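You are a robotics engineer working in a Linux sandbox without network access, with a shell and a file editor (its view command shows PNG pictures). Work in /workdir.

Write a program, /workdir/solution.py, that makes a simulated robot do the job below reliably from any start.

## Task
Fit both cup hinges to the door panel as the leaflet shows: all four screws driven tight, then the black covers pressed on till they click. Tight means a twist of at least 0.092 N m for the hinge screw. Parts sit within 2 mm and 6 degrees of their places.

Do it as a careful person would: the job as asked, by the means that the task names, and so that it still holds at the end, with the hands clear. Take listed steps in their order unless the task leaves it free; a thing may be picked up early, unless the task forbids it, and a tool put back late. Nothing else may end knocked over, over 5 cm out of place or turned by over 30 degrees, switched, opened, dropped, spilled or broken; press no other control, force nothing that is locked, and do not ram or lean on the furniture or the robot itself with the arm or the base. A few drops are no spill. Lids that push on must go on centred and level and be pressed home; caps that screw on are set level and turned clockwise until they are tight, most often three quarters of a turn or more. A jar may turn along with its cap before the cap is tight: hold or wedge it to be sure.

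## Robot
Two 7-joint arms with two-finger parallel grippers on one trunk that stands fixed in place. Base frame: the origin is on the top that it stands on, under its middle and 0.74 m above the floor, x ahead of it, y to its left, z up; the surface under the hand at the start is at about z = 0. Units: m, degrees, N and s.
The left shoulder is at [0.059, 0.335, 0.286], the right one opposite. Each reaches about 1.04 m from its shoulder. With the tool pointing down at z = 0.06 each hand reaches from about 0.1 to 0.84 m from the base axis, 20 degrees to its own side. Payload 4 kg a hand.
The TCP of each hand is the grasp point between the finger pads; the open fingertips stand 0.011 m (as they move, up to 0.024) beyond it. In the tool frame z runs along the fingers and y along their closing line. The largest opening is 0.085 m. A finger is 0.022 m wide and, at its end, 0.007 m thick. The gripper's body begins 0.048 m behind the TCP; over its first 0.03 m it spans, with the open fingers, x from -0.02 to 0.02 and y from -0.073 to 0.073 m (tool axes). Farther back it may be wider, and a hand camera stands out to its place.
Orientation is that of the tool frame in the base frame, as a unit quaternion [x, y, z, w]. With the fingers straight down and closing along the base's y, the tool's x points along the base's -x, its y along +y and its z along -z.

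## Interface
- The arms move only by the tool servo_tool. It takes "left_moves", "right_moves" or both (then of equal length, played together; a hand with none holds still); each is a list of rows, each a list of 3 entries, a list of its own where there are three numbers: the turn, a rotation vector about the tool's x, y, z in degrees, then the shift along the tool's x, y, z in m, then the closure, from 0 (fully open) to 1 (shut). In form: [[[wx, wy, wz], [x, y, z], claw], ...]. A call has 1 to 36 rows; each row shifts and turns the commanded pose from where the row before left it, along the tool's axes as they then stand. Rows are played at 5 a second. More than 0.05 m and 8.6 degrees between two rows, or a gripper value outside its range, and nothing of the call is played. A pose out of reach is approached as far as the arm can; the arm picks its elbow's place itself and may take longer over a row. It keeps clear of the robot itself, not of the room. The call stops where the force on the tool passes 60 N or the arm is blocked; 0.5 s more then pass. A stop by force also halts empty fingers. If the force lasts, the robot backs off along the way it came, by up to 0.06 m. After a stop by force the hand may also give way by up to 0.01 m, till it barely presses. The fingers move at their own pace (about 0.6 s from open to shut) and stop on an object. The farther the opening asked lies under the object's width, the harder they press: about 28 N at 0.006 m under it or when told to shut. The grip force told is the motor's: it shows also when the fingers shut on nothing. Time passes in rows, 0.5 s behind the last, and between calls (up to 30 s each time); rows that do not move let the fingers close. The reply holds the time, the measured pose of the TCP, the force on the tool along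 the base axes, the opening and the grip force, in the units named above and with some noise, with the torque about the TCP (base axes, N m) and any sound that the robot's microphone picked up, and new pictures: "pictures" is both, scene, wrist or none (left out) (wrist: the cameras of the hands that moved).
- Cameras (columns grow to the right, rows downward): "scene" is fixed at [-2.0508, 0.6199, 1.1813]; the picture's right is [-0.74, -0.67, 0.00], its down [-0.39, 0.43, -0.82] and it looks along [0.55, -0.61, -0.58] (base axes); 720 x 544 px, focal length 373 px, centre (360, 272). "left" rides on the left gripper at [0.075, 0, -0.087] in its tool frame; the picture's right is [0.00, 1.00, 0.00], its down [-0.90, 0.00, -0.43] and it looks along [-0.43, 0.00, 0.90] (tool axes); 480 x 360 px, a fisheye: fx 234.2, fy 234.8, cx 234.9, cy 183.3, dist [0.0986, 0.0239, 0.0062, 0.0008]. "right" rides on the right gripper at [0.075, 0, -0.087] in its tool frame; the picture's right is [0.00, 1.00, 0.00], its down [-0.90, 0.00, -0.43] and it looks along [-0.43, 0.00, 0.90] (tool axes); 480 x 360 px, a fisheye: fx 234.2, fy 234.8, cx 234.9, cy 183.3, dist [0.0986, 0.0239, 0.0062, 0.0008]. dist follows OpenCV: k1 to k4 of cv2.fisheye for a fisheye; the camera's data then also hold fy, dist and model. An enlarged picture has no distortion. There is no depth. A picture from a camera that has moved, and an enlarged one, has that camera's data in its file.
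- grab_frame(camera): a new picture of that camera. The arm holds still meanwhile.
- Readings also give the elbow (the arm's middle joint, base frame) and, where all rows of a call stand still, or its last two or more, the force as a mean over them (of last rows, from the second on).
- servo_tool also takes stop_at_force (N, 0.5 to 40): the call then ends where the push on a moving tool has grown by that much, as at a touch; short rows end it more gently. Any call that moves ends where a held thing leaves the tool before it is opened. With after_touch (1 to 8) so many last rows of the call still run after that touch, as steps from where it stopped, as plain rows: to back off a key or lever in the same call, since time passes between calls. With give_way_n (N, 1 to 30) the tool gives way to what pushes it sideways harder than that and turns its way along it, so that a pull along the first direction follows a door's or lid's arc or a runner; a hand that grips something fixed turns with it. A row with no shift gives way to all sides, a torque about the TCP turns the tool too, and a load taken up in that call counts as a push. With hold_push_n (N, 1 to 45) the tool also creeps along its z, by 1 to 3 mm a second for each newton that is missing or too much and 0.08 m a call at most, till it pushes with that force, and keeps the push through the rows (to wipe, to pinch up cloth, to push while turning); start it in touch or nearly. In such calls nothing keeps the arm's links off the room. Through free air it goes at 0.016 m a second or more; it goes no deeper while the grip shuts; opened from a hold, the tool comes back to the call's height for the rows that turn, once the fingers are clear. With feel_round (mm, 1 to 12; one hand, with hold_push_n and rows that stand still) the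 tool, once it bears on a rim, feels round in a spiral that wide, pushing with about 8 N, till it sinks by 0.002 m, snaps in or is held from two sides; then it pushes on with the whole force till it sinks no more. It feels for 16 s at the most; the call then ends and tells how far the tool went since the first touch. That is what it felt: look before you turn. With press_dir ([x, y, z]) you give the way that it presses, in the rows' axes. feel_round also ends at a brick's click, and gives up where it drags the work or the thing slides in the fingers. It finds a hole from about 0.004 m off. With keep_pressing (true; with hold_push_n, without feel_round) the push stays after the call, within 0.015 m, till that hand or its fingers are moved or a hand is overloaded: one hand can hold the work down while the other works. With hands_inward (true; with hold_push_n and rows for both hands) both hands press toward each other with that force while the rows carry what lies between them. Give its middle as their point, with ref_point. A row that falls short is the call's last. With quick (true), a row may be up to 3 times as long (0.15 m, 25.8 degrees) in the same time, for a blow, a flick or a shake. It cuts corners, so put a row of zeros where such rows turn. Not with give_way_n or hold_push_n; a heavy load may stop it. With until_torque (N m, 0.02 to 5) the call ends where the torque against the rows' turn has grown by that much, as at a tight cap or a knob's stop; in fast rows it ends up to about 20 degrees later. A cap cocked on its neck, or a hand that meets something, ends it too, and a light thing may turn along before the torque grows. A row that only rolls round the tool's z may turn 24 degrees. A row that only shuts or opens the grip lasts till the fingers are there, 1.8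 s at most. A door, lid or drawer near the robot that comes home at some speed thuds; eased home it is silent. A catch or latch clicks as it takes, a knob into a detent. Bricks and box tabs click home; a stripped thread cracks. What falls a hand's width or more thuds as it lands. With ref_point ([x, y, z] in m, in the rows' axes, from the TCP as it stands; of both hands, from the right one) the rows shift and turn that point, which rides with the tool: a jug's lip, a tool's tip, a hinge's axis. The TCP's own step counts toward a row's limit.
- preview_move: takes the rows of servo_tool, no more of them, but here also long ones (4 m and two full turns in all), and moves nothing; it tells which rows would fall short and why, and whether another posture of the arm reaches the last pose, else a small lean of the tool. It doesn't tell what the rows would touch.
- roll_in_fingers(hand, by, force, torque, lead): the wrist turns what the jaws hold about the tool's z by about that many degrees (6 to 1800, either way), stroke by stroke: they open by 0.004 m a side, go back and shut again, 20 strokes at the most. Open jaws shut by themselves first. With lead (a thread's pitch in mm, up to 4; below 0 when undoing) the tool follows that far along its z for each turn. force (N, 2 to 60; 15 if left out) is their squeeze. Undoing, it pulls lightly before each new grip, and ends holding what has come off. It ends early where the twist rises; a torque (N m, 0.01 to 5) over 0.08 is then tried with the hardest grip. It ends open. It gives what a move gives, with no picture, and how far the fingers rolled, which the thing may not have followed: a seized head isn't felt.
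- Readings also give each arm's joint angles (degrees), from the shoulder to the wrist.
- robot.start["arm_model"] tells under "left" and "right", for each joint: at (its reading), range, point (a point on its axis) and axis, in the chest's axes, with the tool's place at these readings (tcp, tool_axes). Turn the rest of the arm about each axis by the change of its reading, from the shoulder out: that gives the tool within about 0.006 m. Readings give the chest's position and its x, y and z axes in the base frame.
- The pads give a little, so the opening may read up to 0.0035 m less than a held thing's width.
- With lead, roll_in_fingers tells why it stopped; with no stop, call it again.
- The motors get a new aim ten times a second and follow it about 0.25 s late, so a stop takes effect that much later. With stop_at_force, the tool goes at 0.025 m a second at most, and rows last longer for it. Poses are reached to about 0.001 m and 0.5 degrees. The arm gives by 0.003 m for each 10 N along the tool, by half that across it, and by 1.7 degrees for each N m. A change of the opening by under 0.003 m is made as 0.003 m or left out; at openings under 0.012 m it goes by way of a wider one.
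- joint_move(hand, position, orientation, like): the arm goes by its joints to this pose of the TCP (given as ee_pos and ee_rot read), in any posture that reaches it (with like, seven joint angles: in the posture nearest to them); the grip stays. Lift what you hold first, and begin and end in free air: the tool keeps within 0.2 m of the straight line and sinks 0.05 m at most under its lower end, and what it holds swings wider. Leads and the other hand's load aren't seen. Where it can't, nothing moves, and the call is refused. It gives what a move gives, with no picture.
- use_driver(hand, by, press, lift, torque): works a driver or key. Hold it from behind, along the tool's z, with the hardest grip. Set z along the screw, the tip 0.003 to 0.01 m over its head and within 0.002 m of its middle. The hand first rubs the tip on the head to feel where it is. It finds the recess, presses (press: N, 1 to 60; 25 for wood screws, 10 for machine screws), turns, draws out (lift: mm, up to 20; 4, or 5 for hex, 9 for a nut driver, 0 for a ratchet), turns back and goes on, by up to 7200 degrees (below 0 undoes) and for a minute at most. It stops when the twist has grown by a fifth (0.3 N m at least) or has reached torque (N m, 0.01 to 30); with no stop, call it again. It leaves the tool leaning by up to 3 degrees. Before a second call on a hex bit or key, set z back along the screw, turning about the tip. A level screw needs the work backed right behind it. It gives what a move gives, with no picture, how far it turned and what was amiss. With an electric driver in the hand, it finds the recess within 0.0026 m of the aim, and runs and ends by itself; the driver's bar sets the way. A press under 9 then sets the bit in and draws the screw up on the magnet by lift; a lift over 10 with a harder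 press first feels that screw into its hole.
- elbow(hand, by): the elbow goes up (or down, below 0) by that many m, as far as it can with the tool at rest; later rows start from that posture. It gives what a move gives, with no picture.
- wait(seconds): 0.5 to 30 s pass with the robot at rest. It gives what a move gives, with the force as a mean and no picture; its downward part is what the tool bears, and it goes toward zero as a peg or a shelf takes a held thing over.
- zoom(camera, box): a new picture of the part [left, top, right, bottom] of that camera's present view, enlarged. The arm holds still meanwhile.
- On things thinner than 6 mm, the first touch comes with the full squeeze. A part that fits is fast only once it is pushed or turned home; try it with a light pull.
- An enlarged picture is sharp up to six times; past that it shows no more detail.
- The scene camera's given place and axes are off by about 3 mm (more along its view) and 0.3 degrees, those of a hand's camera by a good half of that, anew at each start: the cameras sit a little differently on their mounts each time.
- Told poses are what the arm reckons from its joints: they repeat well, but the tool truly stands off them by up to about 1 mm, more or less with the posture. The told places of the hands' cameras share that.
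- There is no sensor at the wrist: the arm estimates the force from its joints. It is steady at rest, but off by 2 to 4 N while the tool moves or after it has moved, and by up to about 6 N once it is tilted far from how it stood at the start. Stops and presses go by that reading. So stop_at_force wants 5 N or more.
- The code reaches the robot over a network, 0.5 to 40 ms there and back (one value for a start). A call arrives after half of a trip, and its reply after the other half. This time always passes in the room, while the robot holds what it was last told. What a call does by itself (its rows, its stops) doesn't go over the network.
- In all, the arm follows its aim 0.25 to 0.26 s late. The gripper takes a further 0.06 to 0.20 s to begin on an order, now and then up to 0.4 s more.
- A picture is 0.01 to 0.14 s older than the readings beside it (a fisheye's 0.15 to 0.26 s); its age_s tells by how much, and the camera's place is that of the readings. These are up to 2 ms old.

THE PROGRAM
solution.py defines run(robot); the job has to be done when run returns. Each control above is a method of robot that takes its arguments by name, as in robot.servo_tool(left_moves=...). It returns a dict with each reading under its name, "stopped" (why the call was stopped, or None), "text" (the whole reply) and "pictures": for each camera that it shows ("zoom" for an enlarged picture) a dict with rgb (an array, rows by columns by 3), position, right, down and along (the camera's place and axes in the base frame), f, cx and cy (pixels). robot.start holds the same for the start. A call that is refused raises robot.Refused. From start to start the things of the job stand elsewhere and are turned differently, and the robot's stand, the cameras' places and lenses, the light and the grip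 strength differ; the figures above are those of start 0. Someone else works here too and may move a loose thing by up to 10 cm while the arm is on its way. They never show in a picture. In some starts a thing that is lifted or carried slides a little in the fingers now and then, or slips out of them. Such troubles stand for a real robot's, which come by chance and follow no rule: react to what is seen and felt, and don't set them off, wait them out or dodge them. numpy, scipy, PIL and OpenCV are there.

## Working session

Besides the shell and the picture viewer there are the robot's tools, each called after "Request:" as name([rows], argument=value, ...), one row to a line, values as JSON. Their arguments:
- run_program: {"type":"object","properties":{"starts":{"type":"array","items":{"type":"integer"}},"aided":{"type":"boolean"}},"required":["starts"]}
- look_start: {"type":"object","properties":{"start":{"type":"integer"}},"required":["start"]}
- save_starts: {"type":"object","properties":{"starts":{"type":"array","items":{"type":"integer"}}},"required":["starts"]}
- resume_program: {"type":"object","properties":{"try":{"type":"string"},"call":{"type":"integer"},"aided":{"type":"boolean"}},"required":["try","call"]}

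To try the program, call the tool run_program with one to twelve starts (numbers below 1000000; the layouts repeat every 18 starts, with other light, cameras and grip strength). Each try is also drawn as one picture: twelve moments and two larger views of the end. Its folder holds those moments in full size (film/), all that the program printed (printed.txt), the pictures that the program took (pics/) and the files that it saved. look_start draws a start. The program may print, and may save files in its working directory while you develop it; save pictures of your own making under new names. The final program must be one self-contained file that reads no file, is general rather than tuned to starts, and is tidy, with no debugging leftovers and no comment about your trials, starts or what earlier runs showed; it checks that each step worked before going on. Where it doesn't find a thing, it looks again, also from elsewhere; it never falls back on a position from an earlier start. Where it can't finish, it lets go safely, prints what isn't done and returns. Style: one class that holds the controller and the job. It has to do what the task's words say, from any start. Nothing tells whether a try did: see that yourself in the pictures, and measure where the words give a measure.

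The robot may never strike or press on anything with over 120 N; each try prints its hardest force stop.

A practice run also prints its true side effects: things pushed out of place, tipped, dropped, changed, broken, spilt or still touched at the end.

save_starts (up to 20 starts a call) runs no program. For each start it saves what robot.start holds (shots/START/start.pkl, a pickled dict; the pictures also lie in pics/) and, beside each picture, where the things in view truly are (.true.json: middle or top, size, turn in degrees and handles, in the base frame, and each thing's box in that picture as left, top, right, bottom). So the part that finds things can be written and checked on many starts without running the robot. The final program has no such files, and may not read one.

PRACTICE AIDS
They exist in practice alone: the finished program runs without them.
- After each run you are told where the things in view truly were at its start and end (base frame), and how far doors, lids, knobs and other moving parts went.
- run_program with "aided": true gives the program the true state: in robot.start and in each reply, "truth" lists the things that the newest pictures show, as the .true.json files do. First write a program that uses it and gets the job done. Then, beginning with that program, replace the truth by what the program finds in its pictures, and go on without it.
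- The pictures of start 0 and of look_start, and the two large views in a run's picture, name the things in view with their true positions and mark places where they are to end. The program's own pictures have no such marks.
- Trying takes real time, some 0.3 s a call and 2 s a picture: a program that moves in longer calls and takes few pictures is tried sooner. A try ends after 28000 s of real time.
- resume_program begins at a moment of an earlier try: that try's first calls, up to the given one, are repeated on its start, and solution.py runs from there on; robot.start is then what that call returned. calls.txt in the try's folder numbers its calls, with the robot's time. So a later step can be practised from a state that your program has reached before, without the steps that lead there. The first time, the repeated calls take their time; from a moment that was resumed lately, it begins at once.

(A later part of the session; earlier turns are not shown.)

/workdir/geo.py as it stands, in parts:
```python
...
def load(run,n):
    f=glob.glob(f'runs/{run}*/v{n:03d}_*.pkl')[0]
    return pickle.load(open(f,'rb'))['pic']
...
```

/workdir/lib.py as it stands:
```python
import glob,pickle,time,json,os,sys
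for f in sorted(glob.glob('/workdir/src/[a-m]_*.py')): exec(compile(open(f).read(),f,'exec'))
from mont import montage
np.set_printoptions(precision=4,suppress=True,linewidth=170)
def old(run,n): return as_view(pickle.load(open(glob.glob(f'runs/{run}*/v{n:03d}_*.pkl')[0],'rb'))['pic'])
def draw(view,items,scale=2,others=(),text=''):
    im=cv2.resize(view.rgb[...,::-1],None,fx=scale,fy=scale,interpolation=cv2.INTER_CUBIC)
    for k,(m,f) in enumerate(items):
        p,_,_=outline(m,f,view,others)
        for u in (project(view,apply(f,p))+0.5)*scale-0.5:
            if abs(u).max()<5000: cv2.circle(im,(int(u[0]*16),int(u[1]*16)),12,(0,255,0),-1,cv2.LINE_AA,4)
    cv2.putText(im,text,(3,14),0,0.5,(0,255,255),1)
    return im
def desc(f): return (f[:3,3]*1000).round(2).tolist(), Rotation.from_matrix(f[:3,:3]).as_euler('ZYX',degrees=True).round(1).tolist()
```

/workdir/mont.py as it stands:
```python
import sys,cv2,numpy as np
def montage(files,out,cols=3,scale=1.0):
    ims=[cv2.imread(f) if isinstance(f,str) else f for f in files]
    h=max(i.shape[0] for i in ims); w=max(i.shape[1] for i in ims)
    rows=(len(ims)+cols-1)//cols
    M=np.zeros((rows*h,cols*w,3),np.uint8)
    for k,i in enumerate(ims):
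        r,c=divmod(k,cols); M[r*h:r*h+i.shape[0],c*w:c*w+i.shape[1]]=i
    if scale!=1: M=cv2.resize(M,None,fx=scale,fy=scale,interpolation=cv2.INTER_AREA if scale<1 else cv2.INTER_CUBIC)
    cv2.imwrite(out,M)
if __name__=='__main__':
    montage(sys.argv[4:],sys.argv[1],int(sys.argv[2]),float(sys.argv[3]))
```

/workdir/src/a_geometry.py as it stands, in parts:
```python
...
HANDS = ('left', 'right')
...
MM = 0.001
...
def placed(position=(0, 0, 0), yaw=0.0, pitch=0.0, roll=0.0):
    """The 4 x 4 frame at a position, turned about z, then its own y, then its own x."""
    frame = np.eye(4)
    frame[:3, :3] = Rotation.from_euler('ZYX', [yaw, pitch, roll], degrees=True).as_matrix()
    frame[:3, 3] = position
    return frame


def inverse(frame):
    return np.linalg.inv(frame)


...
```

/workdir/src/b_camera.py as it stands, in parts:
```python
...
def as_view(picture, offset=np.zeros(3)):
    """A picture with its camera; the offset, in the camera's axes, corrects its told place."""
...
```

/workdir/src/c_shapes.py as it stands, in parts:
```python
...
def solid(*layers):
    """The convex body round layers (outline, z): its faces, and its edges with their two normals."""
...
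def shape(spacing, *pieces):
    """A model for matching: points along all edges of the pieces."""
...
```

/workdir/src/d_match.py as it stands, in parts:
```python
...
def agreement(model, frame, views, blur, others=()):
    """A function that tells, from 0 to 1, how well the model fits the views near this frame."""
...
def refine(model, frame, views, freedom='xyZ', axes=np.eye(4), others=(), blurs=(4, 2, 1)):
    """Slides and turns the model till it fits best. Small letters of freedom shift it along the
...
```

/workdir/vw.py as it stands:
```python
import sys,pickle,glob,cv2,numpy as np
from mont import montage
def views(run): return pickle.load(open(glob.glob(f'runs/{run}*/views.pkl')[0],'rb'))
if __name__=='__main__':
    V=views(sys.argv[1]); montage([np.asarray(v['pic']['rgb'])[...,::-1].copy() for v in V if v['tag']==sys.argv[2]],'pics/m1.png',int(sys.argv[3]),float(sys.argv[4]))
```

Request:
run_program(starts=[36,37,38,39,40,41,42,43,44], aided=true)

```text
start 36: the program ran to its end; ended at 53 s after 87 calls; force stops 0; side effects: none; picture: runs/016_start36/film.png
truly, at the start (base frame, m): laminated door panel middle [0.305, 0.115, 0.009], turned -90.0 degrees; cup hinge middle [0.303, -0.138, 0.038], turned 154.0 degrees; cup hinge middle [0.408, -0.087, 0.038], turned -86.0 degrees; hinge screw middle [0.193, -0.195, 0.004], turned 51.0 degrees; hinge cover middle [0.49, -0.203, 0.005], turned 146.0 degrees; door hinges leaflet middle [0.556, 0.133, 0.133], turned -92.0 degrees; plywood drawer bottom middle [0.422, -0.32, 0.084], turned -90.0 degrees; long divider middle [0.389, -0.32, 0.032], turned -90.0 degrees; long divider middle [0.353, -0.32, 0.032], turned -90.0 degrees; short divider middle [0.317, -0.32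, 0.032], turned -90.0 degrees; divider rack middle [0.335, -0.32, 0.013], turned -90.0 degrees; electric cross screwdriver middle [0.38, 0.332, 0.159], turned 0.0 degrees; short divider middle [0.281, -0.32, 0.032], turned -90.0 degrees; way bar (green end pushed in: it drives in; red: o middle [0.38, 0.327, 0.108], slid to 0.005 (shut -0.005, open 0.005); short divider middle [0.245, -0.32, 0.032], turned -90.0 degrees; electric cross screwdriver shaft middle [0.38, 0.333, 0.055], turned to -0.0 degrees (shut 0.0, open 360.0)
truly, at the end (base frame, m): laminated door panel middle [0.305, 0.115, 0.009], turned -90.0 degrees; cup hinge middle [0.303, -0.138, 0.038], turned 154.0 degrees; cup hinge middle [0.408, -0.087, 0.038], turned -86.0 degrees; hinge screw middle [0.193, -0.195, 0.004], turned 51.0 degrees; hinge cover middle [0.098, -0.13, 0.005], turned 176.0 degrees; hinge cover middle [0.49, -0.203, 0.005], turned 146.0 degrees; left drawer side middle [0.331, -0.73, 0.031], turned -92.0 degrees; oak drawer front middle [0.189, -0.565, 0.031], turned -90.0 degrees; electric cross screwdriver middle [0.38, 0.332, 0.159], turned 0.0 degrees; cross screwdriver middle [0.3, 0.413, 0.015], turned 0.0 degrees; dovetailed drawer leaflet middle [0.589, -0.64, 0.133], turned -90.0 degrees; plywood drawer bottom middle [0.422, -0.32, 0.084], turned -90.0 degrees; tool block middle [0.38, 0.333, 0.035], turned 0.0 degrees; short divider middle [0.317, -0.32, 0.032], turned -90.0 degrees; short divider middle [0.281, -0.32, 0.032], turned -90.0 degrees; short divider middle [0.245, -0.32, 0.032], turned -90.0 degrees
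truly, parts that move: way bar (green end pushed in: it drives in; red: o slides from -5 (shut) to 5 (open) mm: 5 at the start, 5 to 5 on the way, 5 at the end; electric cross screwdriver shaft turns from 0 (shut) to 360 (open) degrees: -0 at the start, -0 to -0 on the way, -0 at the end
sim 53.5 real 117.45852446556091

start 37: the program ran to its end; ended at 52 s after 86 calls; force stops 0; side effects: none; picture: runs/016_start37/film.png
truly, at the start (base frame, m): laminated door panel middle [0.401, 0.049, 0.009], turned -91.0 degrees; cup hinge middle [0.108, 0.019, 0.038], turned -170.0 degrees; cup hinge middle [0.194, -0.11, 0.038], turned -120.0 degrees; hinge screw middle [0.171, 0.201, 0.004], turned -62.0 degrees; hinge screw middle [0.289, -0.13, 0.003], turned 123.0 degrees; hinge screw middle [0.268, 0.178, 0.003], turned -166.0 degrees; hinge screw middle [0.248, -0.134, 0.003], turned -145.0 degrees; hinge cover middle [0.375, -0.2, 0.005], turned 109.0 degrees; hinge cover middle [0.425, -0.199, 0.005], turned 88.0 degrees; plywood drawer bottom middle [0.472, -0.37, 0.084], turned -90.0 degrees; electric cross screwdriver middle [0.43, 0.282, 0.159], turned 0.0 degrees; long divider middle [0.439, -0.37, 0.032], turned -90.0 degrees; long divider middle [0.403, -0.37, 0.032], turned -90.0 degrees; way bar (green end pushed in: it drives in; red: o middle [0.43, 0.277, 0.108], slid to 0.005 (shut -0.005, open 0.005); short divider middle [0.367, -0.37, 0.032], turned -90.0 degrees; door hinges leaflet middle [0.616, 0.047, 0.133], turned -90.0 degrees
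truly, at the end (base frame, m): laminated door panel middle [0.401, 0.049, 0.009], turned -91.0 degrees; cup hinge middle [0.108, 0.019, 0.038], turned -170.0 degrees; cup hinge middle [0.194, -0.11, 0.038], turned -120.0 degrees; hinge screw middle [0.248, -0.134, 0.003], turned -145.0 degrees; hinge cover middle [0.375, -0.2, 0.005], turned 109.0 degrees; hinge cover middle [0.425, -0.199, 0.005], turned 88.0 degrees; oak drawer front middle [0.239, -0.615, 0.031], turned -90.0 degrees; left drawer side middle [0.381, -0.78, 0.031], turned -92.0 degrees; short divider middle [0.295, -0.37, 0.032], turned -90.0 degrees; short divider middle [0.331, -0.37, 0.032], turned -90.0 degrees; plywood drawer bottom middle [0.472, -0.37, 0.084], turned -90.0 degrees; short divider middle [0.367, -0.37, 0.032], turned -90.0 degrees; long divider middle [0.403, -0.37, 0.032], turned -90.0 degrees; electric cross screwdriver middle [0.43, 0.282, 0.159], turned 0.0 degrees; cross screwdriver middle [0.35, 0.363, 0.015], turned 0.0 degrees; long divider middle [0.439, -0.37, 0.032], turned -90.0 degrees
truly, parts that move: way bar (green end pushed in: it drives in; red: o slides from -5 (shut) to 5 (open) mm: 5 at the start, 5 to 5 on the way, 5 at the end; electric cross screwdriver shaft turns from 0 (shut) to 360 (open) degrees: -0 at the start, -0 to -0 on the way, -0 at the end
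sim 51.9 real 118.0984833240509

start 38: the program ran to its end; ended at 51 s after 87 calls; force stops 0; side effects: none; picture: runs/016_start38/film.png
truly, at the start (base frame, m): laminated door panel middle [0.349, 0.068, 0.009], turned -89.0 degrees; cup hinge middle [0.419, -0.21, 0.038], turned -72.0 degrees; cup hinge middle [0.49, -0.057, 0.038], turned -88.0 degrees; hinge screw middle [0.122, -0.051, 0.003], turned 157.0 degrees; hinge screw middle [0.1, -0.017, 0.003], turned -173.0 degrees; hinge screw middle [0.143, -0.182, 0.003], turned -69.0 degrees; hinge screw middle [0.168, -0.076, 0.003], turned 155.0 degrees; hinge cover middle [0.273, -0.167, 0.005], turned 10.0 degrees; hinge cover middle [0.124, 0.087, 0.005], turned -120.0 degrees; electric cross screwdriver middle [0.43, 0.282, 0.159], turned 0.0 degrees; way bar (green end pushed in: it drives in; red: o middle [0.43, 0.277, 0.108], slid to 0.005 (shut -0.005, open 0.005); electric cross screwdriver shaft middle [0.43, 0.283, 0.055], turned to -0.0 degrees (shut 0.0, open 360.0); tool block middle [0.43, 0.283, 0.035], turned 0.0 degrees; plywood drawer bottom middle [0.472, -0.37, 0.084], turned -90.0 degrees; door hinges leaflet middle [0.629, 0.065, 0.133], turned -90.0 degrees; long divider middle [0.439, -0.37, 0.032], turned -90.0 degrees
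truly, at the end (base frame, m): laminated door panel middle [0.349, 0.068, 0.009], turned -89.0 degrees; cup hinge middle [0.419, -0.21, 0.038], turned -72.0 degrees; cup hinge middle [0.49, -0.057, 0.038], turned -88.0 degrees; hinge screw middle [0.143, -0.182, 0.003], turned -69.0 degrees; hinge screw middle [0.168, -0.076, 0.003], turned 155.0 degrees; hinge cover middle [0.273, -0.167, 0.005], turned 10.0 degrees; hinge cover middle [0.124, 0.087, 0.005], turned -120.0 degrees; oak drawer front middle [0.239, -0.615, 0.031], turned -90.0 degrees; left drawer side middle [0.381, -0.78, 0.031], turned -92.0 degrees; short divider middle [0.295, -0.37, 0.032], turned -90.0 degrees; short divider middle [0.331, -0.37, 0.032], turned -90.0 degrees; plywood drawer bottom middle [0.472, -0.37, 0.084], turned -90.0 degrees; short divider middle [0.367, -0.37, 0.032], turned -90.0 degrees; long divider middle [0.403, -0.37, 0.032], turned -90.0 degrees; electric cross screwdriver middle [0.43, 0.282, 0.159], turned 0.0 degrees; cross screwdriver middle [0.35, 0.363, 0.015], turned 0.0 degrees
truly, parts that move: way bar (green end pushed in: it drives in; red: o slides from -5 (shut) to 5 (open) mm: 5 at the start, 5 to 5 on the way, 5 at the end; electric cross screwdriver shaft turns from 0 (shut) to 360 (open) degrees: -0 at the start, -0 to -0 on the way, -0 at the end
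sim 50.9 real 122.78592252731323

start 39: the program ran to its end; ended at 50 s after 87 calls; force stops 0; side effects: none; picture: runs/016_start39/film.png
truly, at the start (base frame, m): laminated door panel middle [0.391, 0.069, 0.009], turned -99.0 degrees; cup hinge middle [0.209, -0.101, 0.038], turned 69.0 degrees; cup hinge middle [0.531, -0.186, 0.038], turned -11.0 degrees; hinge screw middle [0.253, -0.166, 0.003], turned 67.0 degrees; hinge screw middle [0.14, 0.162, 0.003], turned 138.0 degrees; hinge screw middle [0.131, 0.045, 0.004], turned -82.0 degrees; hinge screw middle [0.295, 0.269, 0.004], turned 50.0 degrees; hinge cover middle [0.082, 0.077, 0.005], turned -77.0 degrees; hinge cover middle [0.201, -0.223, 0.005], turned -124.0 degrees; electric cross screwdriver middle [0.43, 0.282, 0.159], turned 0.0 degrees; plywood drawer bottom middle [0.472, -0.37, 0.084], turned -90.0 degrees; way bar (green end pushed in: it drives in; red: o middle [0.43, 0.277, 0.108], slid to 0.005 (shut -0.005, open 0.005); long divider middle [0.439, -0.37, 0.032], turned -90.0 degrees; long divider middle [0.403, -0.37, 0.032], turned -90.0 degrees; electric cross screwdriver shaft middle [0.43, 0.283, 0.055], turned to -0.0 degrees (shut 0.0, open 360.0); short divider middle [0.367, -0.37, 0.032], turned -90.0 degrees
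truly, at the end (base frame, m): laminated door panel middle [0.391, 0.069, 0.009], turned -99.0 degrees; cup hinge middle [0.209, -0.101, 0.038], turned 69.0 degrees; cup hinge middle [0.531, -0.186, 0.038], turned -11.0 degrees; hinge screw middle [0.253, -0.166, 0.003], turned 67.0 degrees; hinge cover middle [0.082, 0.077, 0.005], turned -77.0 degrees; hinge cover middle [0.201, -0.223, 0.005], turned -124.0 degrees; oak drawer front middle [0.239, -0.615, 0.031], turned -90.0 degrees; left drawer side middle [0.381, -0.78, 0.031], turned -92.0 degrees; short divider middle [0.295, -0.37, 0.032], turned -90.0 degrees; short divider middle [0.331, -0.37, 0.032], turned -90.0 degrees; short divider middle [0.367, -0.37, 0.032], turned -90.0 degrees; plywood drawer bottom middle [0.472, -0.37, 0.084], turned -90.0 degrees; long divider middle [0.403, -0.37, 0.032], turned -90.0 degrees; electric cross screwdriver middle [0.43, 0.282, 0.159], turned 0.0 degrees; cross screwdriver middle [0.35, 0.363, 0.015], turned 0.0 degrees; long divider middle [0.439, -0.37, 0.032], turned -90.0 degrees
truly, parts that move: way bar (green end pushed in: it drives in; red: o slides from -5 (shut) to 5 (open) mm: 5 at the start, 5 to 5 on the way, 5 at the end; electric cross screwdriver shaft turns from 0 (shut) to 360 (open) degrees: -0 at the start, -0 to -0 on the way, -0 at the end
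sim 49.9 real 101.01155757904053

start 40: the program ran to its end; ended at 50 s after 86 calls; force stops 0; side effects: none; picture: runs/016_start40/film.png
truly, at the start (base frame, m): laminated door panel middle [0.341, 0.177, 0.009], turned -88.0 degrees; cup hinge middle [0.085, -0.13, 0.038], turned -148.0 degrees; cup hinge middle [0.203, -0.132, 0.038], turned 159.0 degrees; hinge screw middle [0.445, -0.011, 0.003], turned 73.0 degrees; hinge screw middle [0.168, 0.036, 0.003], turned 176.0 degrees; hinge screw middle [0.116, 0.084, 0.004], turned -178.0 degrees; hinge screw middle [0.209, -0.082, 0.003], turned -155.0 degrees; hinge cover middle [0.302, -0.064, 0.005], turned 174.0 degrees; hinge cover middle [0.342, -0.128, 0.005], turned 19.0 degrees; electric cross screwdriver middle [0.43, 0.382, 0.159], turned 0.0 degrees; way bar (green end pushed in: it drives in; red: o middle [0.43, 0.377, 0.108], slid to 0.005 (shut -0.005, open 0.005); door hinges leaflet middle [0.581, 0.108, 0.133], turned -88.0 degrees; plywood drawer bottom middle [0.472, -0.27, 0.084], turned -90.0 degrees; electric cross screwdriver shaft middle [0.43, 0.383, 0.055], turned to -0.0 degrees (shut 0.0, open 360.0); tool block middle [0.43, 0.383, 0.035], turned 0.0 degrees; long divider middle [0.439, -0.27, 0.032], turned -90.0 degrees
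truly, at the end (base frame, m): laminated door panel middle [0.341, 0.177, 0.009], turned -88.0 degrees; cup hinge middle [0.085, -0.13, 0.038], turned -148.0 degrees; cup hinge middle [0.203, -0.132, 0.038], turned 159.0 degrees; hinge screw middle [0.168, 0.036, 0.003], turned 176.0 degrees; hinge screw middle [0.209, -0.082, 0.003], turned -155.0 degrees; hinge cover middle [0.302, -0.064, 0.005], turned 174.0 degrees; hinge cover middle [0.342, -0.128, 0.005], turned 19.0 degrees; left drawer side middle [0.381, -0.68, 0.031], turned -92.0 degrees; oak drawer front middle [0.239, -0.515, 0.031], turned -90.0 degrees; electric cross screwdriver middle [0.43, 0.382, 0.159], turned 0.0 degrees; cross screwdriver middle [0.35, 0.463, 0.015], turned 0.0 degrees; tool block middle [0.43, 0.383, 0.035], turned 0.0 degrees; dovetailed drawer leaflet middle [0.639, -0.59, 0.133], turned -90.0 degrees; short divider middle [0.295, -0.27, 0.032], turned -90.0 degrees; short divider middle [0.331, -0.27, 0.032], turned -90.0 degrees; short divider middle [0.367, -0.27, 0.032], turned -90.0 degrees
truly, parts that move: way bar (green end pushed in: it drives in; red: o slides from -5 (shut) to 5 (open) mm: 5 at the start, 5 to 5 on the way, 5 at the end; electric cross screwdriver shaft turns from 0 (shut) to 360 (open) degrees: -0 at the start, -0 to -0 on the way, -0 at the end
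sim 50.1 real 115.87953329086304

start 41: the program ran to its end; ended at 55 s after 87 calls; force stops 0; side effects: none; picture: runs/016_start41/film.png
truly, at the start (base frame, m): laminated door panel middle [0.359, 0.565, 0.009], turned -90.0 degrees; cup hinge middle [0.357, 0.361, 0.038], turned 47.0 degrees; cup hinge middle [0.468, 0.302, 0.038], turned -101.0 degrees; hinge screw middle [0.145, 0.502, 0.003], turned 146.0 degrees; hinge screw middle [0.294, 0.363, 0.004], turned 149.0 degrees; hinge screw middle [0.482, 0.426, 0.003], turned 105.0 degrees; hinge screw middle [0.16, 0.461, 0.003], turned 79.0 degrees; hinge cover middle [0.253, 0.287, 0.005], turned -95.0 degrees; hinge cover middle [0.228, 0.362, 0.005], turned 0.0 degrees; door hinges leaflet middle [0.618, 0.606, 0.133], turned -90.0 degrees; electric cross screwdriver middle [0.43, 0.782, 0.159], turned 0.0 degrees; plywood drawer bottom middle [0.472, 0.13, 0.084], turned -90.0 degrees; way bar (green end pushed in: it drives in; red: o middle [0.43, 0.777, 0.108], slid to 0.005 (shut -0.005, open 0.005); short divider middle [0.367, 0.13, 0.032], turned -90.0 degrees; long divider middle [0.403, 0.13, 0.032], turned -90.0 degrees; short divider middle [0.331, 0.13, 0.032], turned -90.0 degrees
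truly, at the end (base frame, m): laminated door panel middle [0.359, 0.565, 0.009], turned -90.0 degrees; cup hinge middle [0.357, 0.361, 0.038], turned 47.0 degrees; cup hinge middle [0.468, 0.302, 0.038], turned -101.0 degrees; hinge cover middle [0.253, 0.287, 0.005], turned -95.0 degrees; electric cross screwdriver middle [0.43, 0.782, 0.159], turned 0.0 degrees; screw block middle [0.195, 0.565, 0.008], turned -90.0 degrees; tool block middle [0.43, 0.783, 0.035], turned 0.0 degrees; door hinges leaflet middle [0.618, 0.606, 0.133], turned -90.0 degrees; cross screwdriver middle [0.35, 0.863, 0.015], turned 0.0 degrees; left drawer side middle [0.381, -0.28, 0.031], turned -92.0 degrees
truly, parts that move: way bar (green end pushed in: it drives in; red: o slides from -5 (shut) to 5 (open) mm: 5 at the start, 5 to 5 on the way, 5 at the end; electric cross screwdriver shaft turns from 0 (shut) to 360 (open) degrees: -0 at the start, -0 to -0 on the way, -0 at the end
sim 54.7 real 119.54022145271301

start 42: the program ran to its end; ended at 48 s after 86 calls; force stops 0; side effects: none; picture: runs/016_start42/film.png
truly, at the start (base frame, m): laminated door panel middle [0.355, 0.065, 0.009], turned -86.0 degrees; cup hinge middle [0.53, -0.207, 0.038], turned 61.0 degrees; cup hinge middle [0.427, -0.214, 0.038], turned -16.0 degrees; hinge screw middle [0.121, -0.012, 0.003], turned -81.0 degrees; hinge screw middle [0.11, 0.125, 0.003], turned 150.0 degrees; hinge screw middle [0.257, -0.143, 0.004], turned -20.0 degrees; hinge screw middle [0.371, -0.123, 0.003], turned 90.0 degrees; hinge cover middle [0.131, -0.156, 0.005], turned 28.0 degrees; hinge cover middle [0.34, -0.204, 0.005], turned 50.0 degrees; plywood drawer bottom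 middle [0.472, -0.37, 0.084], turned -90.0 degrees; long divider middle [0.439, -0.37, 0.032], turned -90.0 degrees; long divider middle [0.403, -0.37, 0.032], turned -90.0 degrees; short divider middle [0.367, -0.37, 0.032], turned -90.0 degrees; short divider middle [0.331, -0.37, 0.032], turned -90.0 degrees; divider rack middle [0.385, -0.37, 0.013], turned -90.0 degrees; door hinges leaflet middle [0.626, 0.071, 0.133], turned -89.0 degrees
truly, at the end (base frame, m): laminated door panel middle [0.355, 0.065, 0.009], turned -86.0 degrees; cup hinge middle [0.53, -0.207, 0.038], turned 61.0 degrees; cup hinge middle [0.427, -0.214, 0.038], turned -16.0 degrees; hinge screw middle [0.371, -0.123, 0.003], turned 90.0 degrees; hinge cover middle [0.131, -0.156, 0.005], turned 28.0 degrees; hinge cover middle [0.34, -0.204, 0.005], turned 50.0 degrees; oak drawer front middle [0.239, -0.615, 0.031], turned -90.0 degrees; left drawer side middle [0.381, -0.78, 0.031], turned -92.0 degrees; short divider middle [0.295, -0.37, 0.032], turned -90.0 degrees; short divider middle [0.331, -0.37, 0.032], turned -90.0 degrees; plywood drawer bottom middle [0.472, -0.37, 0.084], turned -90.0 degrees; short divider middle [0.367, -0.37, 0.032], turned -90.0 degrees; long divider middle [0.403, -0.37, 0.032], turned -90.0 degrees; electric cross screwdriver middle [0.43, 0.282, 0.159], turned 0.0 degrees; long divider middle [0.439, -0.37, 0.032], turned -90.0 degrees; divider rack middle [0.385, -0.37, 0.013], turned -90.0 degrees
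truly, parts that move: way bar (green end pushed in: it drives in; red: o slides from -5 (shut) to 5 (open) mm: 5 at the start, 5 to 5 on the way, 5 at the end; electric cross screwdriver shaft turns from 0 (shut) to 360 (open) degrees: -0 at the start, -0 to -0 on the way, -0 at the end
sim 48.3 real 117.54260468482971

start 43: the program ran to its end; ended at 56 s after 88 calls; force stops 0; side effects: none; picture: runs/016_start43/film.png
truly, at the start (base frame, m): laminated door panel middle [0.24, 0.076, 0.009], turned -89.0 degrees; cup hinge middle [0.156, -0.174, 0.038], turned -87.0 degrees; cup hinge middle [0.309, -0.145, 0.038], turned -133.0 degrees; hinge screw middle [0.233, -0.106, 0.003], turned -91.0 degrees; hinge screw middle [0.112, -0.263, 0.003], turned -157.0 degrees; hinge screw middle [0.228, -0.241, 0.003], turned -22.0 degrees; hinge cover middle [0.029, -0.098, 0.005], turned 32.0 degrees; hinge cover middle [0.378, -0.167, 0.005], turned 77.0 degrees; plywood drawer bottom middle [0.372, -0.37, 0.084], turned -90.0 degrees; door hinges leaflet middle [0.529, 0.065, 0.133], turned -90.0 degrees; long divider middle [0.339, -0.37, 0.032], turned -90.0 degrees; long divider middle [0.303, -0.37, 0.032], turned -90.0 degrees; short divider middle [0.267, -0.37, 0.032], turned -90.0 degrees; divider rack middle [0.285, -0.37, 0.013], turned -90.0 degrees; short divider middle [0.231, -0.37, 0.032], turned -90.0 degrees; short divider middle [0.195, -0.37, 0.032], turned -90.0 degrees
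truly, at the end (base frame, m): laminated door panel middle [0.24, 0.076, 0.009], turned -89.0 degrees; cup hinge middle [0.156, -0.174, 0.038], turned -87.0 degrees; cup hinge middle [0.309, -0.145, 0.038], turned -133.0 degrees; hinge screw middle [0.233, -0.106, 0.003], turned -91.0 degrees; hinge screw middle [-0.011, -0.103, 0.003], turned 12.0 degrees; hinge screw middle [0.112, -0.263, 0.003], turned -157.0 degrees; hinge screw middle [0.228, -0.241, 0.003], turned -22.0 degrees; hinge cover middle [0.029, -0.098, 0.005], turned 32.0 degrees; hinge cover middle [0.378, -0.167, 0.005], turned 77.0 degrees; left drawer side middle [0.281, -0.78, 0.031], turned -92.0 degrees; oak drawer front middle [0.139, -0.615, 0.031], turned -90.0 degrees; dovetailed drawer leaflet middle [0.539, -0.69, 0.133], turned -90.0 degrees; plywood drawer bottom middle [0.372, -0.37, 0.084], turned -90.0 degrees; long divider middle [0.303, -0.37, 0.032], turned -90.0 degrees; short divider middle [0.267, -0.37, 0.032], turned -90.0 degrees; long divider middle [0.339, -0.37, 0.032], turned -90.0 degrees
truly, parts that move: way bar (green end pushed in: it drives in; red: o slides from -5 (shut) to 5 (open) mm: 5 at the start, 5 to 5 on the way, 5 at the end; electric cross screwdriver shaft turns from 0 (shut) to 360 (open) degrees: -0 at the start, -0 to -0 on the way, -0 at the end
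sim 56.2 real 125.16331362724304

start 44: the program ran to its end; ended at 50 s after 88 calls; force stops 0; side effects: none; picture: runs/016_start44/film.png
truly, at the start (base frame, m): laminated door panel middle [0.297, 0.123, 0.009], turned -91.0 degrees; cup hinge middle [0.198, -0.105, 0.038], turned -174.0 degrees; cup hinge middle [0.12, -0.127, 0.038], turned -3.0 degrees; hinge screw middle [0.279, -0.091, 0.003], turned -80.0 degrees; hinge screw middle [0.093, 0.104, 0.003], turned -114.0 degrees; hinge screw middle [0.182, -0.169, 0.003], turned 145.0 degrees; hinge screw middle [0.448, -0.043, 0.003], turned 23.0 degrees; hinge cover middle [0.099, -0.064, 0.005], turned -17.0 degrees; hinge cover middle [0.337, -0.091, 0.005], turned 98.0 degrees; electric cross screwdriver middle [0.38, 0.332, 0.159], turned 0.0 degrees; way bar (green end pushed in: it drives in; red: o middle [0.38, 0.327, 0.108], slid to 0.005 (shut -0.005, open 0.005); plywood drawer bottom middle [0.422, -0.32, 0.084], turned -90.0 degrees; long divider middle [0.389, -0.32, 0.032], turned -90.0 degrees; long divider middle [0.353, -0.32, 0.032], turned -90.0 degrees; electric cross screwdriver shaft middle [0.38, 0.333, 0.055], turned to -0.0 degrees (shut 0.0, open 360.0); short divider middle [0.317, -0.32, 0.032], turned -90.0 degrees
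truly, at the end (base frame, m): laminated door panel middle [0.297, 0.123, 0.009], turned -91.0 degrees; cup hinge middle [0.198, -0.105, 0.038], turned -174.0 degrees; cup hinge middle [0.12, -0.127, 0.038], turned -3.0 degrees; hinge screw middle [0.279, -0.091, 0.003], turned -80.0 degrees; hinge screw middle [0.182, -0.169, 0.003], turned 145.0 degrees; hinge screw middle [0.448, -0.043, 0.003], turned 23.0 degrees; hinge cover middle [0.099, -0.064, 0.005], turned -17.0 degrees; hinge cover middle [0.337, -0.091, 0.005], turned 98.0 degrees; left drawer side middle [0.331, -0.73, 0.031], turned -92.0 degrees; oak drawer front middle [0.189, -0.565, 0.031], turned -90.0 degrees; electric cross screwdriver middle [0.38, 0.332, 0.159], turned 0.0 degrees; dovetailed drawer leaflet middle [0.589, -0.64, 0.133], turned -90.0 degrees; cross screwdriver middle [0.3, 0.413, 0.015], turned 0.0 degrees; plywood drawer bottom middle [0.422, -0.32, 0.084], turned -90.0 degrees; tool block middle [0.38, 0.333, 0.035], turned 0.0 degrees; short divider middle [0.317, -0.32, 0.032], turned -90.0 degrees
truly, parts that move: way bar (green end pushed in: it drives in; red: o slides from -5 (shut) to 5 (open) mm: 5 at the start, 5 to 5 on the way, 5 at the end; electric cross screwdriver shaft turns from 0 (shut) to 360 (open) degrees: -0 at the start, -0 to -0 on the way, -0 at the end
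left [ 2.4e-01 -8.0e-02  3.0e-01  9.0e+01  1.2e+01] err 76.5 J [175. -34.  94.  96.  33.  70.   5.] pred err 19.0 
left [ 0.3   0.62  0.3  90.    0.  ] err 2.5 J [ 78. -54.  68.  98.  50. 103.  83.] pred err 3.0 
sim 49.6 real 115.75602626800537
```

```bash
cd /workdir
python - <<'E'
from vw import *
ims=[]
for r in ('016_start36','016_start39','016_start43'):
    ims+=[np.asarray(v['pic']['rgb'])[...,::-1].copy() for v in views(r) if v['tag']=='pad' and v['hand']=='left']
    print([v['opening'] for v in views(r) if v['tag']=='pad'])
montage(ims,'pics/m1.png',5,0.7)
E
```

```text
[0.0852, 0.0852, 0.0503, 0.0503, 0.0204, 0.0852, 0.0852, 0.0503, 0.0503, 0.0204]
[0.0852, 0.0852, 0.0504, 0.0504, 0.0204, 0.0852, 0.0852, 0.05, 0.05, 0.02]
[0.0851, 0.0851, 0.0503, 0.0503, 0.0203, 0.0851, 0.0851, 0.0503, 0.0503, 0.0203]
```

View /workdir/pics/m1.png

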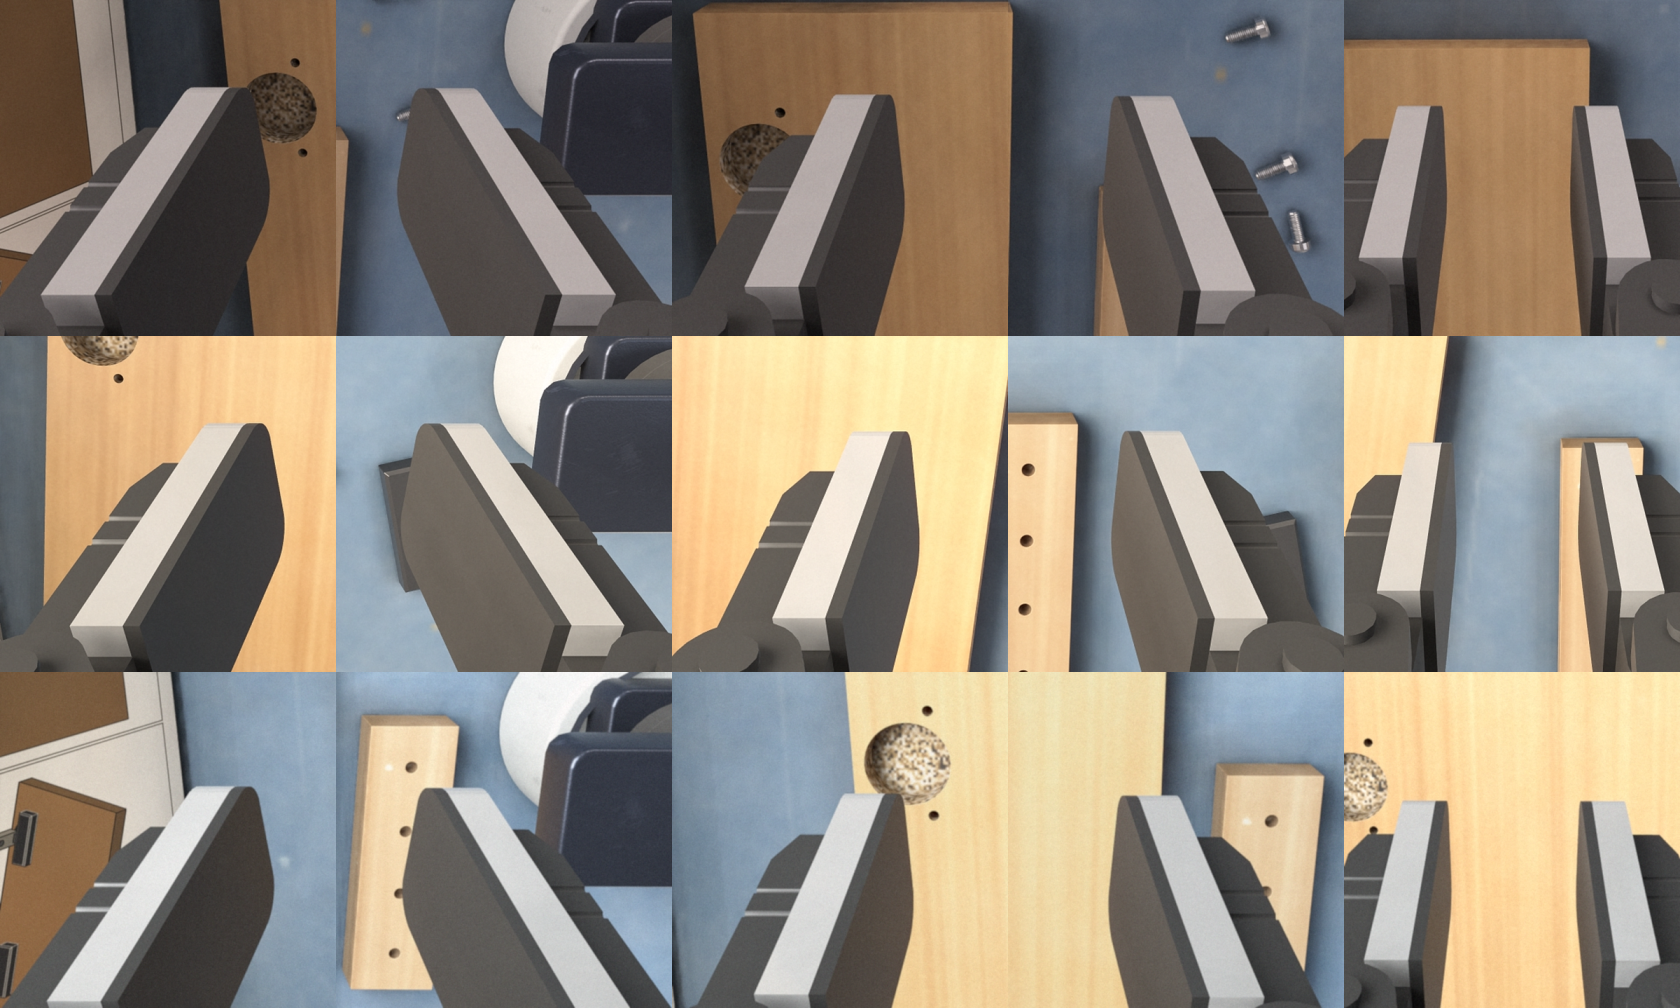

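```bash
cd /workdir && cat >> lib.py <<'E'
def rec(run): return pickle.load(open(glob.glob(f'runs/{run}*/views.pkl')[0],'rb'))
E
cat > t3.py <<'E'
from lib import *
def pad_end(w): return 11+np.sqrt(57.49**2-(w/2-5.5)**2)-44
def pads(w,t,s,L,r,dw,e=0):
    a=np.radians(np.linspace(0,90,7)); end=pad_end(w)+e
    prof=np.vstack([np.stack([k*(11-r+r*np.cos(a)),end-r+r*np.sin(a)],1) for k in (-1,1)]+[[[11,end-L],[-11,end-L]]])
    out=[]
    for k in (-1,1):
        for y0,y1 in ((0,s),(s,t)):
            out.append(solid(*[(np.array([[x,k*(w/2+dw+y0)],[x,k*(w/2+dw+y1)]]),z) for x,z in prof]))
    return shape(1,*out)
cases=[]
for st in range(36,45):
    V=rec(f'016_start{st}')
    for h in HANDS:
        P=[v for v in V if v['tag']=='pad' and v['hand']==h]
        cases.append([([as_view(v['pic']) for v in g],g[0]['tool'],g[0]['opening']*1000) for g in (P[:2],P[2:4],P[4:])])
from functools import lru_cache
pads=lru_cache(None)(pads)
p=dict(t=7.0,s=1.6,L=37.5,r=5,dw=0)
F=[[refine(pads(round(w,1),**p),T,vs,'xyz',T,blurs=(8,4,2,1))[0] for vs,T,w in c] for c in cases]
def total(p):
    m=[[refine(pads(round(w,1),**p),f,vs,'xyz',T,blurs=(2,1)) for (vs,T,w),f in zip(c,fs)] for c,fs in list(zip(cases,F))[::3]]
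    return np.mean([[a[1] for a in r] for r in m])
best=total(p);print(best)
for rd in range(3):
    for k,s in dict(r=1,t=.3,s=.2,dw=.2,L=.5).items():
        for sg in (1,-1):
            ok=False
            while True:
                q=dict(p);q[k]=round(q[k]+sg*s/(rd+1),2);t=total(q)
                if t>best+1e-4: best,p,ok=t,q,True
                else: break
            if ok: break
    print(best,p)
R=[[refine(pads(round(w,1),**p),T,vs,'xyz',T,blurs=(8,4,2,1)) for vs,T,w in c] for c in cases]
O=np.array([[(inverse(g[1])@r[0])[:3,3]*1000 for g,r in zip(c,rr)] for c,rr in zip(cases,R)])
for o,rr in zip(O,R): print(o.round(2).tolist(),[round(float(r[1]),2) for r in rr])
print(np.median(O,0))
montage([draw(v,[(pads(round(w,1),**p),r[0])],0.8) for i in (0,6) for (vs,T,w),r in zip(cases[i],R[i]) for v in vs],'pics/m1.png',5)
E
time python t3.py
```

```text
0.3501002646656039
0.3504746969228868 {'t': 7.3, 's': 1.6, 'L': 37.5, 'r': 5, 'dw': 0}
0.3518530296698132 {'t': 7.3, 's': 1.6, 'L': 37.5, 'r': 5, 'dw': 0.1}
0.35383717224970895 {'t': 7.3, 's': 1.6, 'L': 37.5, 'r': 4.67, 'dw': 0.1}
[[-0.63, -0.66, 0.22], [-0.77, -0.65, 0.26], [-1.29, -0.79, 0.9]] [0.28, 0.3, 0.65]
[[-0.16, 0.6, 1.18], [2.01, 2.01, -3.19], [1.26, 0.44, 2.03]] [0.1, 0.17, 0.26]
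[[0.39, 0.06, 1.54], [0.83, -0.02, 0.81], [-1.4, -0.79, 3.18]] [0.17, 0.15, 0.64]
[[0.14, 0.42, -0.67], [-0.94, -0.24, -2.04], [-0.74, -0.26, -2.58]] [0.13, 0.28, 0.57]
[[-0.17, 0.76, -1.01], [-1.25, 0.78, 0.36], [-0.02, 1.54, -0.92]] [0.2, 0.18, 0.61]
[[0.5, -0.27, -3.96], [0.85, -0.31, -5.08], [0.5, -0.34, -4.6]] [0.24, 0.26, 0.63]
[[-0.18, 0.74, 2.01], [-0.46, 0.81, 2.37], [-0.92, 0.83, 2.87]] [0.32, 0.31, 0.61]
[[1.67, 0.94, -1.32], [-0.05, 0.07, 0.59], [1.75, 0.93, -1.53]] [0.29, 0.2, 0.62]
[[1.42, -0.86, -3.71], [1.06, -0.9, -3.28], [0.95, -0.9, -3.25]] [0.26, 0.29, 0.63]
[[0.28, -1.12, 1.5], [1.81, -0.31, -0.26], [-0.45, 0.44, 2.39]] [0.32, 0.15, 0.3]
[[-1.46, -0.36, 1.08], [-1.67, -0.14, 1.22], [-1.93, -0.09, 1.45]] [0.32, 0.31, 0.63]
[[1.29, -1.14, -0.28], [-0.92, -0.21, 1.95], [0.75, 0.63, -0.03]] [0.26, 0.17, 0.3]
[[-2.61, 0.24, -1.91], [-0.99, 0.96, 1.6], [-3.46, 0.31, -0.83]] [0.25, 0.11, 0.63]
[[-0.29, -0.54, 1.44], [-0.14, -0.56, 1.03], [-0.15, -0.6, 1.02]] [0.29, 0.3, 0.62]
[[-2.33, -0.66, -1.2], [-0.68, 0.19, 0.27], [-2.79, -0.56, -1.12]] [0.23, 0.09, 0.6]
[[0.54, 0.67, -0.53], [2.4, 0.55, -5.2], [-3.75, -1.83, 1.41]] [0.13, 0.13, 0.65]
[[-0.01, 0.86, -3.24], [-0.17, 0.84, -3.12], [-0.51, 0.75, -2.79]] [0.24, 0.24, 0.61]
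[[0.95, -0.46, -0.62], [0.31, -0.69, -0.36], [-0.21, -0.72, 0.35]] [0.28, 0.27, 0.6]
[[ 0.0652 -0.1045 -0.5772]
 [-0.1553 -0.0843  0.2675]
 [-0.4761 -0.1735  0.1594]]
real	0m35.573s
user	0m33.423s
sys	0m1.828s
```

View /workdir/pics/m1.png

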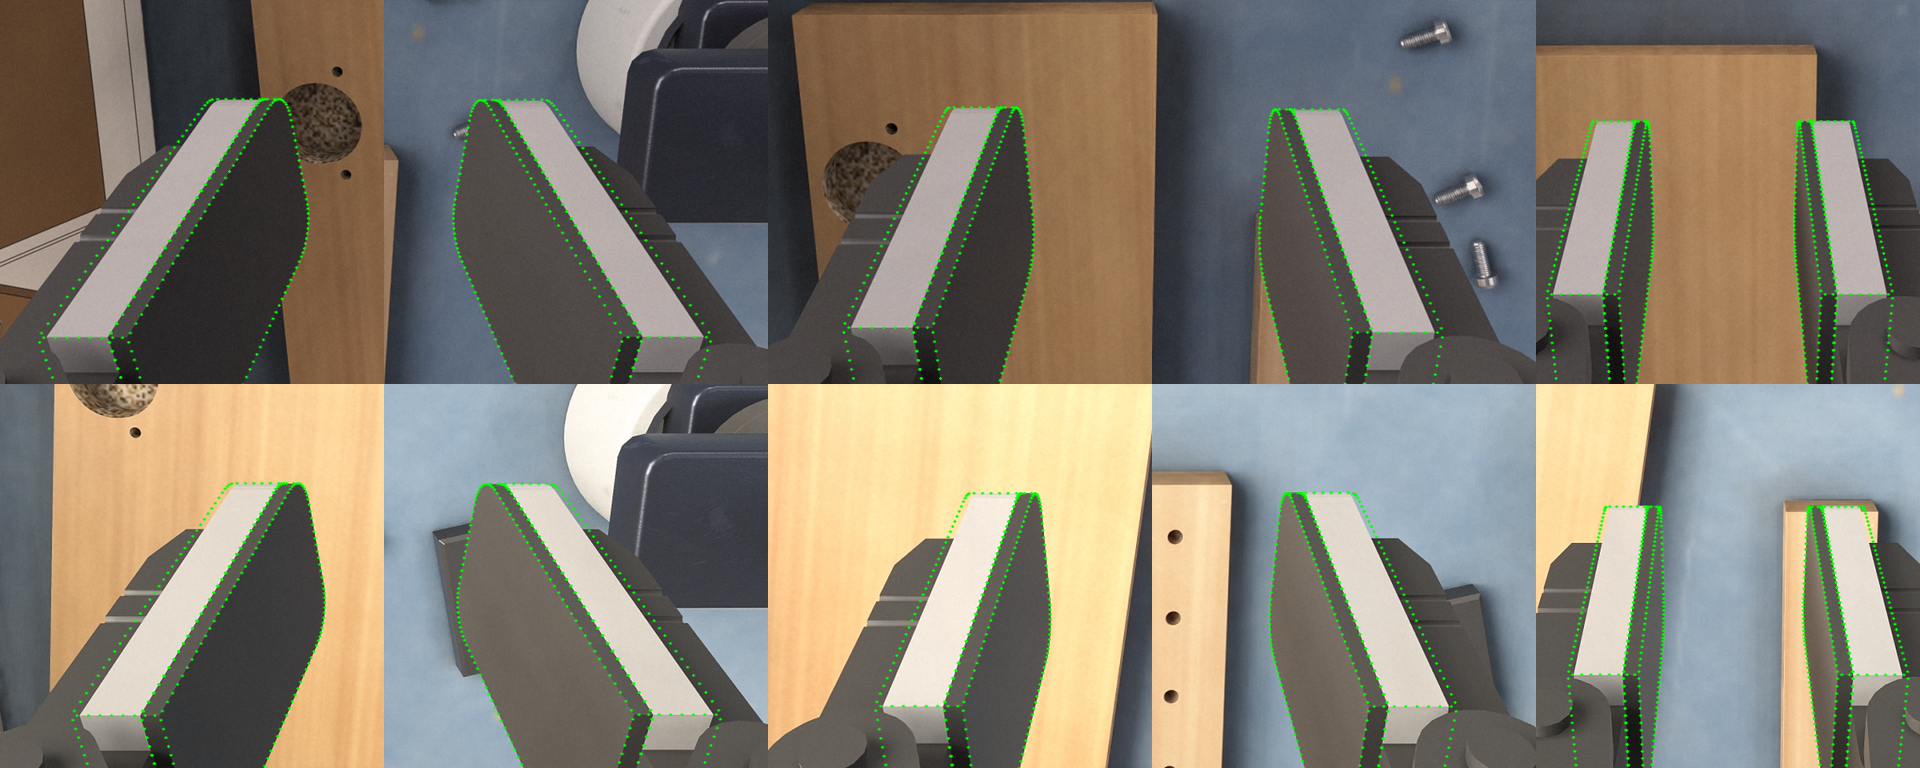

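```bash
cd /workdir && cat > t3.py <<'E'
from lib import *
import itertools
from functools import lru_cache
def pad_end(w): return 11+np.sqrt(57.49**2-(w/2-5.5)**2)-44
@lru_cache(None)
def pads(w,t,s,L,r,dw,e=0):
    a=np.radians(np.linspace(0,90,7)); end=pad_end(w)+e
    prof=np.vstack([np.stack([k*(11-r+r*np.cos(a)),end-r+r*np.sin(a)],1) for k in (-1,1)]+[[[11,end-L],[-11,end-L]]])
    out=[]
    for k in (-1,1):
        for y0,y1 in ((0,s),(s,t)):
            out.append(solid(*[(np.array([[x,k*(w/2+dw+y0)],[x,k*(w/2+dw+y1)]]),z) for x,z in prof]))
    return shape(1,*out)
cases=[]
for st in range(36,45):
    V=rec(f'016_start{st}')
    for h in HANDS:
        P=[v for v in V if v['tag']=='pad' and v['hand']==h]
        cases.append([([as_view(v['pic']) for v in g],g[0]['tool'],g[0]['opening']*1000) for g in (P[:2],P[2:4],P[4:])])
def fit(m,T,vs):
    sc=agreement(m,T,vs,5)
    G=[T@placed(np.array(o)*MM) for o in itertools.product(np.arange(-4,4.1,1),np.arange(-3,3.1,.6),np.arange(-7,7.1,1.4))]
    G.sort(key=sc,reverse=True)
    return max([refine(m,g,vs,'xyz',T) for g in G[:4]],key=lambda a:a[1])
p=dict(t=6.5,s=1.6,L=37.5,r=4.67,dw=0)
F=[[fit(pads(round(w,1),**p),T,vs)[0] for vs,T,w in c] for c in cases[::3]]
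def total(p):
    m=[[refine(pads(round(w,1),**p),f,vs,'xyz',T,blurs=(2,1)) for (vs,T,w),f in zip(c,fs)] for c,fs in list(zip(cases[::3],F))]
    return np.mean([[a[1] for a in r] for r in m])
best=total(p);print(best)
for rd in range(3):
    for k,s in dict(t=.2,s=.15,dw=.15,L=.4,r=.6).items():
        for sg in (1,-1):
            ok=False
            while True:
                q=dict(p);q[k]=round(q[k]+sg*s/(rd+1),2);t=total(q)
                if t>best+1e-4: best,p,ok=t,q,True
                else: break
            if ok: break
    print(best,p)
R=[[fit(pads(round(w,1),**p),T,vs) for vs,T,w in c] for c in cases]
O=np.array([[(inverse(g[1])@r[0])[:3,3]*1000 for g,r in zip(c,rr)] for c,rr in zip(cases,R)])
for o,rr in zip(O,R): print(o.round(2).tolist(),[round(float(r[1]),2) for r in rr])
print(np.mean(O,0))
E
time python t3.py
```

```text
0.43332707467907533
0.47922394767946486 {'t': 6.7, 's': 1.6, 'L': 37.5, 'r': 4.67, 'dw': 0.15}
0.47922394767946486 {'t': 6.7, 's': 1.6, 'L': 37.5, 'r': 4.67, 'dw': 0.15}
0.47975952200397526 {'t': 6.7, 's': 1.6, 'L': 37.5, 'r': 4.47, 'dw': 0.15}
[[-0.72, -0.66, 0.3], [-0.93, -0.65, 0.45], [-1.55, -0.79, 1.2]] [0.35, 0.36, 0.76]
[[1.95, 2.1, 1.21], [1.88, 2.03, 1.47], [1.13, 2.04, 2.61]] [0.33, 0.36, 0.68]
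[[-0.86, -0.73, 2.75], [-1.26, -0.81, 3.13], [-1.68, -0.79, 3.51]] [0.39, 0.39, 0.76]
[[-1.14, -0.38, -1.72], [-1.11, -0.24, -1.87], [-1.13, -0.25, -2.08]] [0.33, 0.33, 0.68]
[[0.9, 1.53, -2.0], [0.55, 1.54, -1.62], [-0.21, 1.54, -0.61]] [0.36, 0.35, 0.7]
[[0.4, -0.26, -3.96], [0.68, -0.31, -4.91], [0.16, -0.34, -4.24]] [0.29, 0.3, 0.76]
[[-0.27, 0.74, 2.1], [-0.61, 0.82, 2.53], [-1.14, 0.83, 3.14]] [0.38, 0.38, 0.72]
[[1.57, 0.94, -1.25], [1.7, 0.83, -1.42], [1.43, 0.94, -1.15]] [0.35, 0.35, 0.72]
[[1.35, -0.86, -3.63], [0.94, -0.9, -3.16], [0.73, -0.91, -2.97]] [0.33, 0.36, 0.75]
[[0.19, -1.12, 1.59], [-0.25, -1.13, 2.11], [-0.68, -1.15, 2.67]] [0.38, 0.39, 0.75]
[[-1.53, -0.36, 1.16], [-1.8, -0.14, 1.36], [-2.19, -0.09, 1.75]] [0.39, 0.38, 0.75]
[[1.19, -1.15, -0.2], [0.9, -1.0, 0.02], [0.53, -0.97, 0.24]] [0.32, 0.34, 0.71]
[[-2.7, 0.23, -1.52], [-3.13, 0.18, -1.3], [-3.68, 0.32, -0.59]] [0.31, 0.33, 0.75]
[[-0.38, -0.54, 1.5], [-0.31, -0.56, 1.2], [-0.52, -0.6, 1.44]] [0.36, 0.35, 0.74]
[[-2.41, -0.66, -1.13], [-2.78, -0.62, -1.03], [-3.05, -0.57, -0.77]] [0.3, 0.29, 0.72]
[[-3.19, -1.8, 0.79], [-3.57, -1.9, 1.29], [-4.05, -1.83, 1.74]] [0.32, 0.34, 0.77]
[[-0.11, 0.87, -3.21], [-0.32, 0.85, -2.96], [-0.77, 0.76, -2.52]] [0.3, 0.3, 0.71]
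[[0.87, -0.46, -0.56], [0.19, -0.69, -0.22], [-0.44, -0.72, 0.62]] [0.35, 0.34, 0.7]
[[-0.2719 -0.1425 -0.4312]
 [-0.5128 -0.1496 -0.2744]
 [-0.95   -0.1447  0.223 ]]
real	0m47.229s
user	0m45.875s
sys	0m1.420s
```

```bash
cd /workdir
python - <<'E'
from vw import *
ims=[]
for r in range(36,45):
    W=[np.asarray(v['pic']['rgb'])[:230,:,::-1].copy() for v in views(f'016_start{r}') if v['tag']=='wide']
    ims+=[W[i] for i in (1,2,3,6)]
montage(ims,'pics/m1.png',4,0.8)
E
```

```text
(no output)
```

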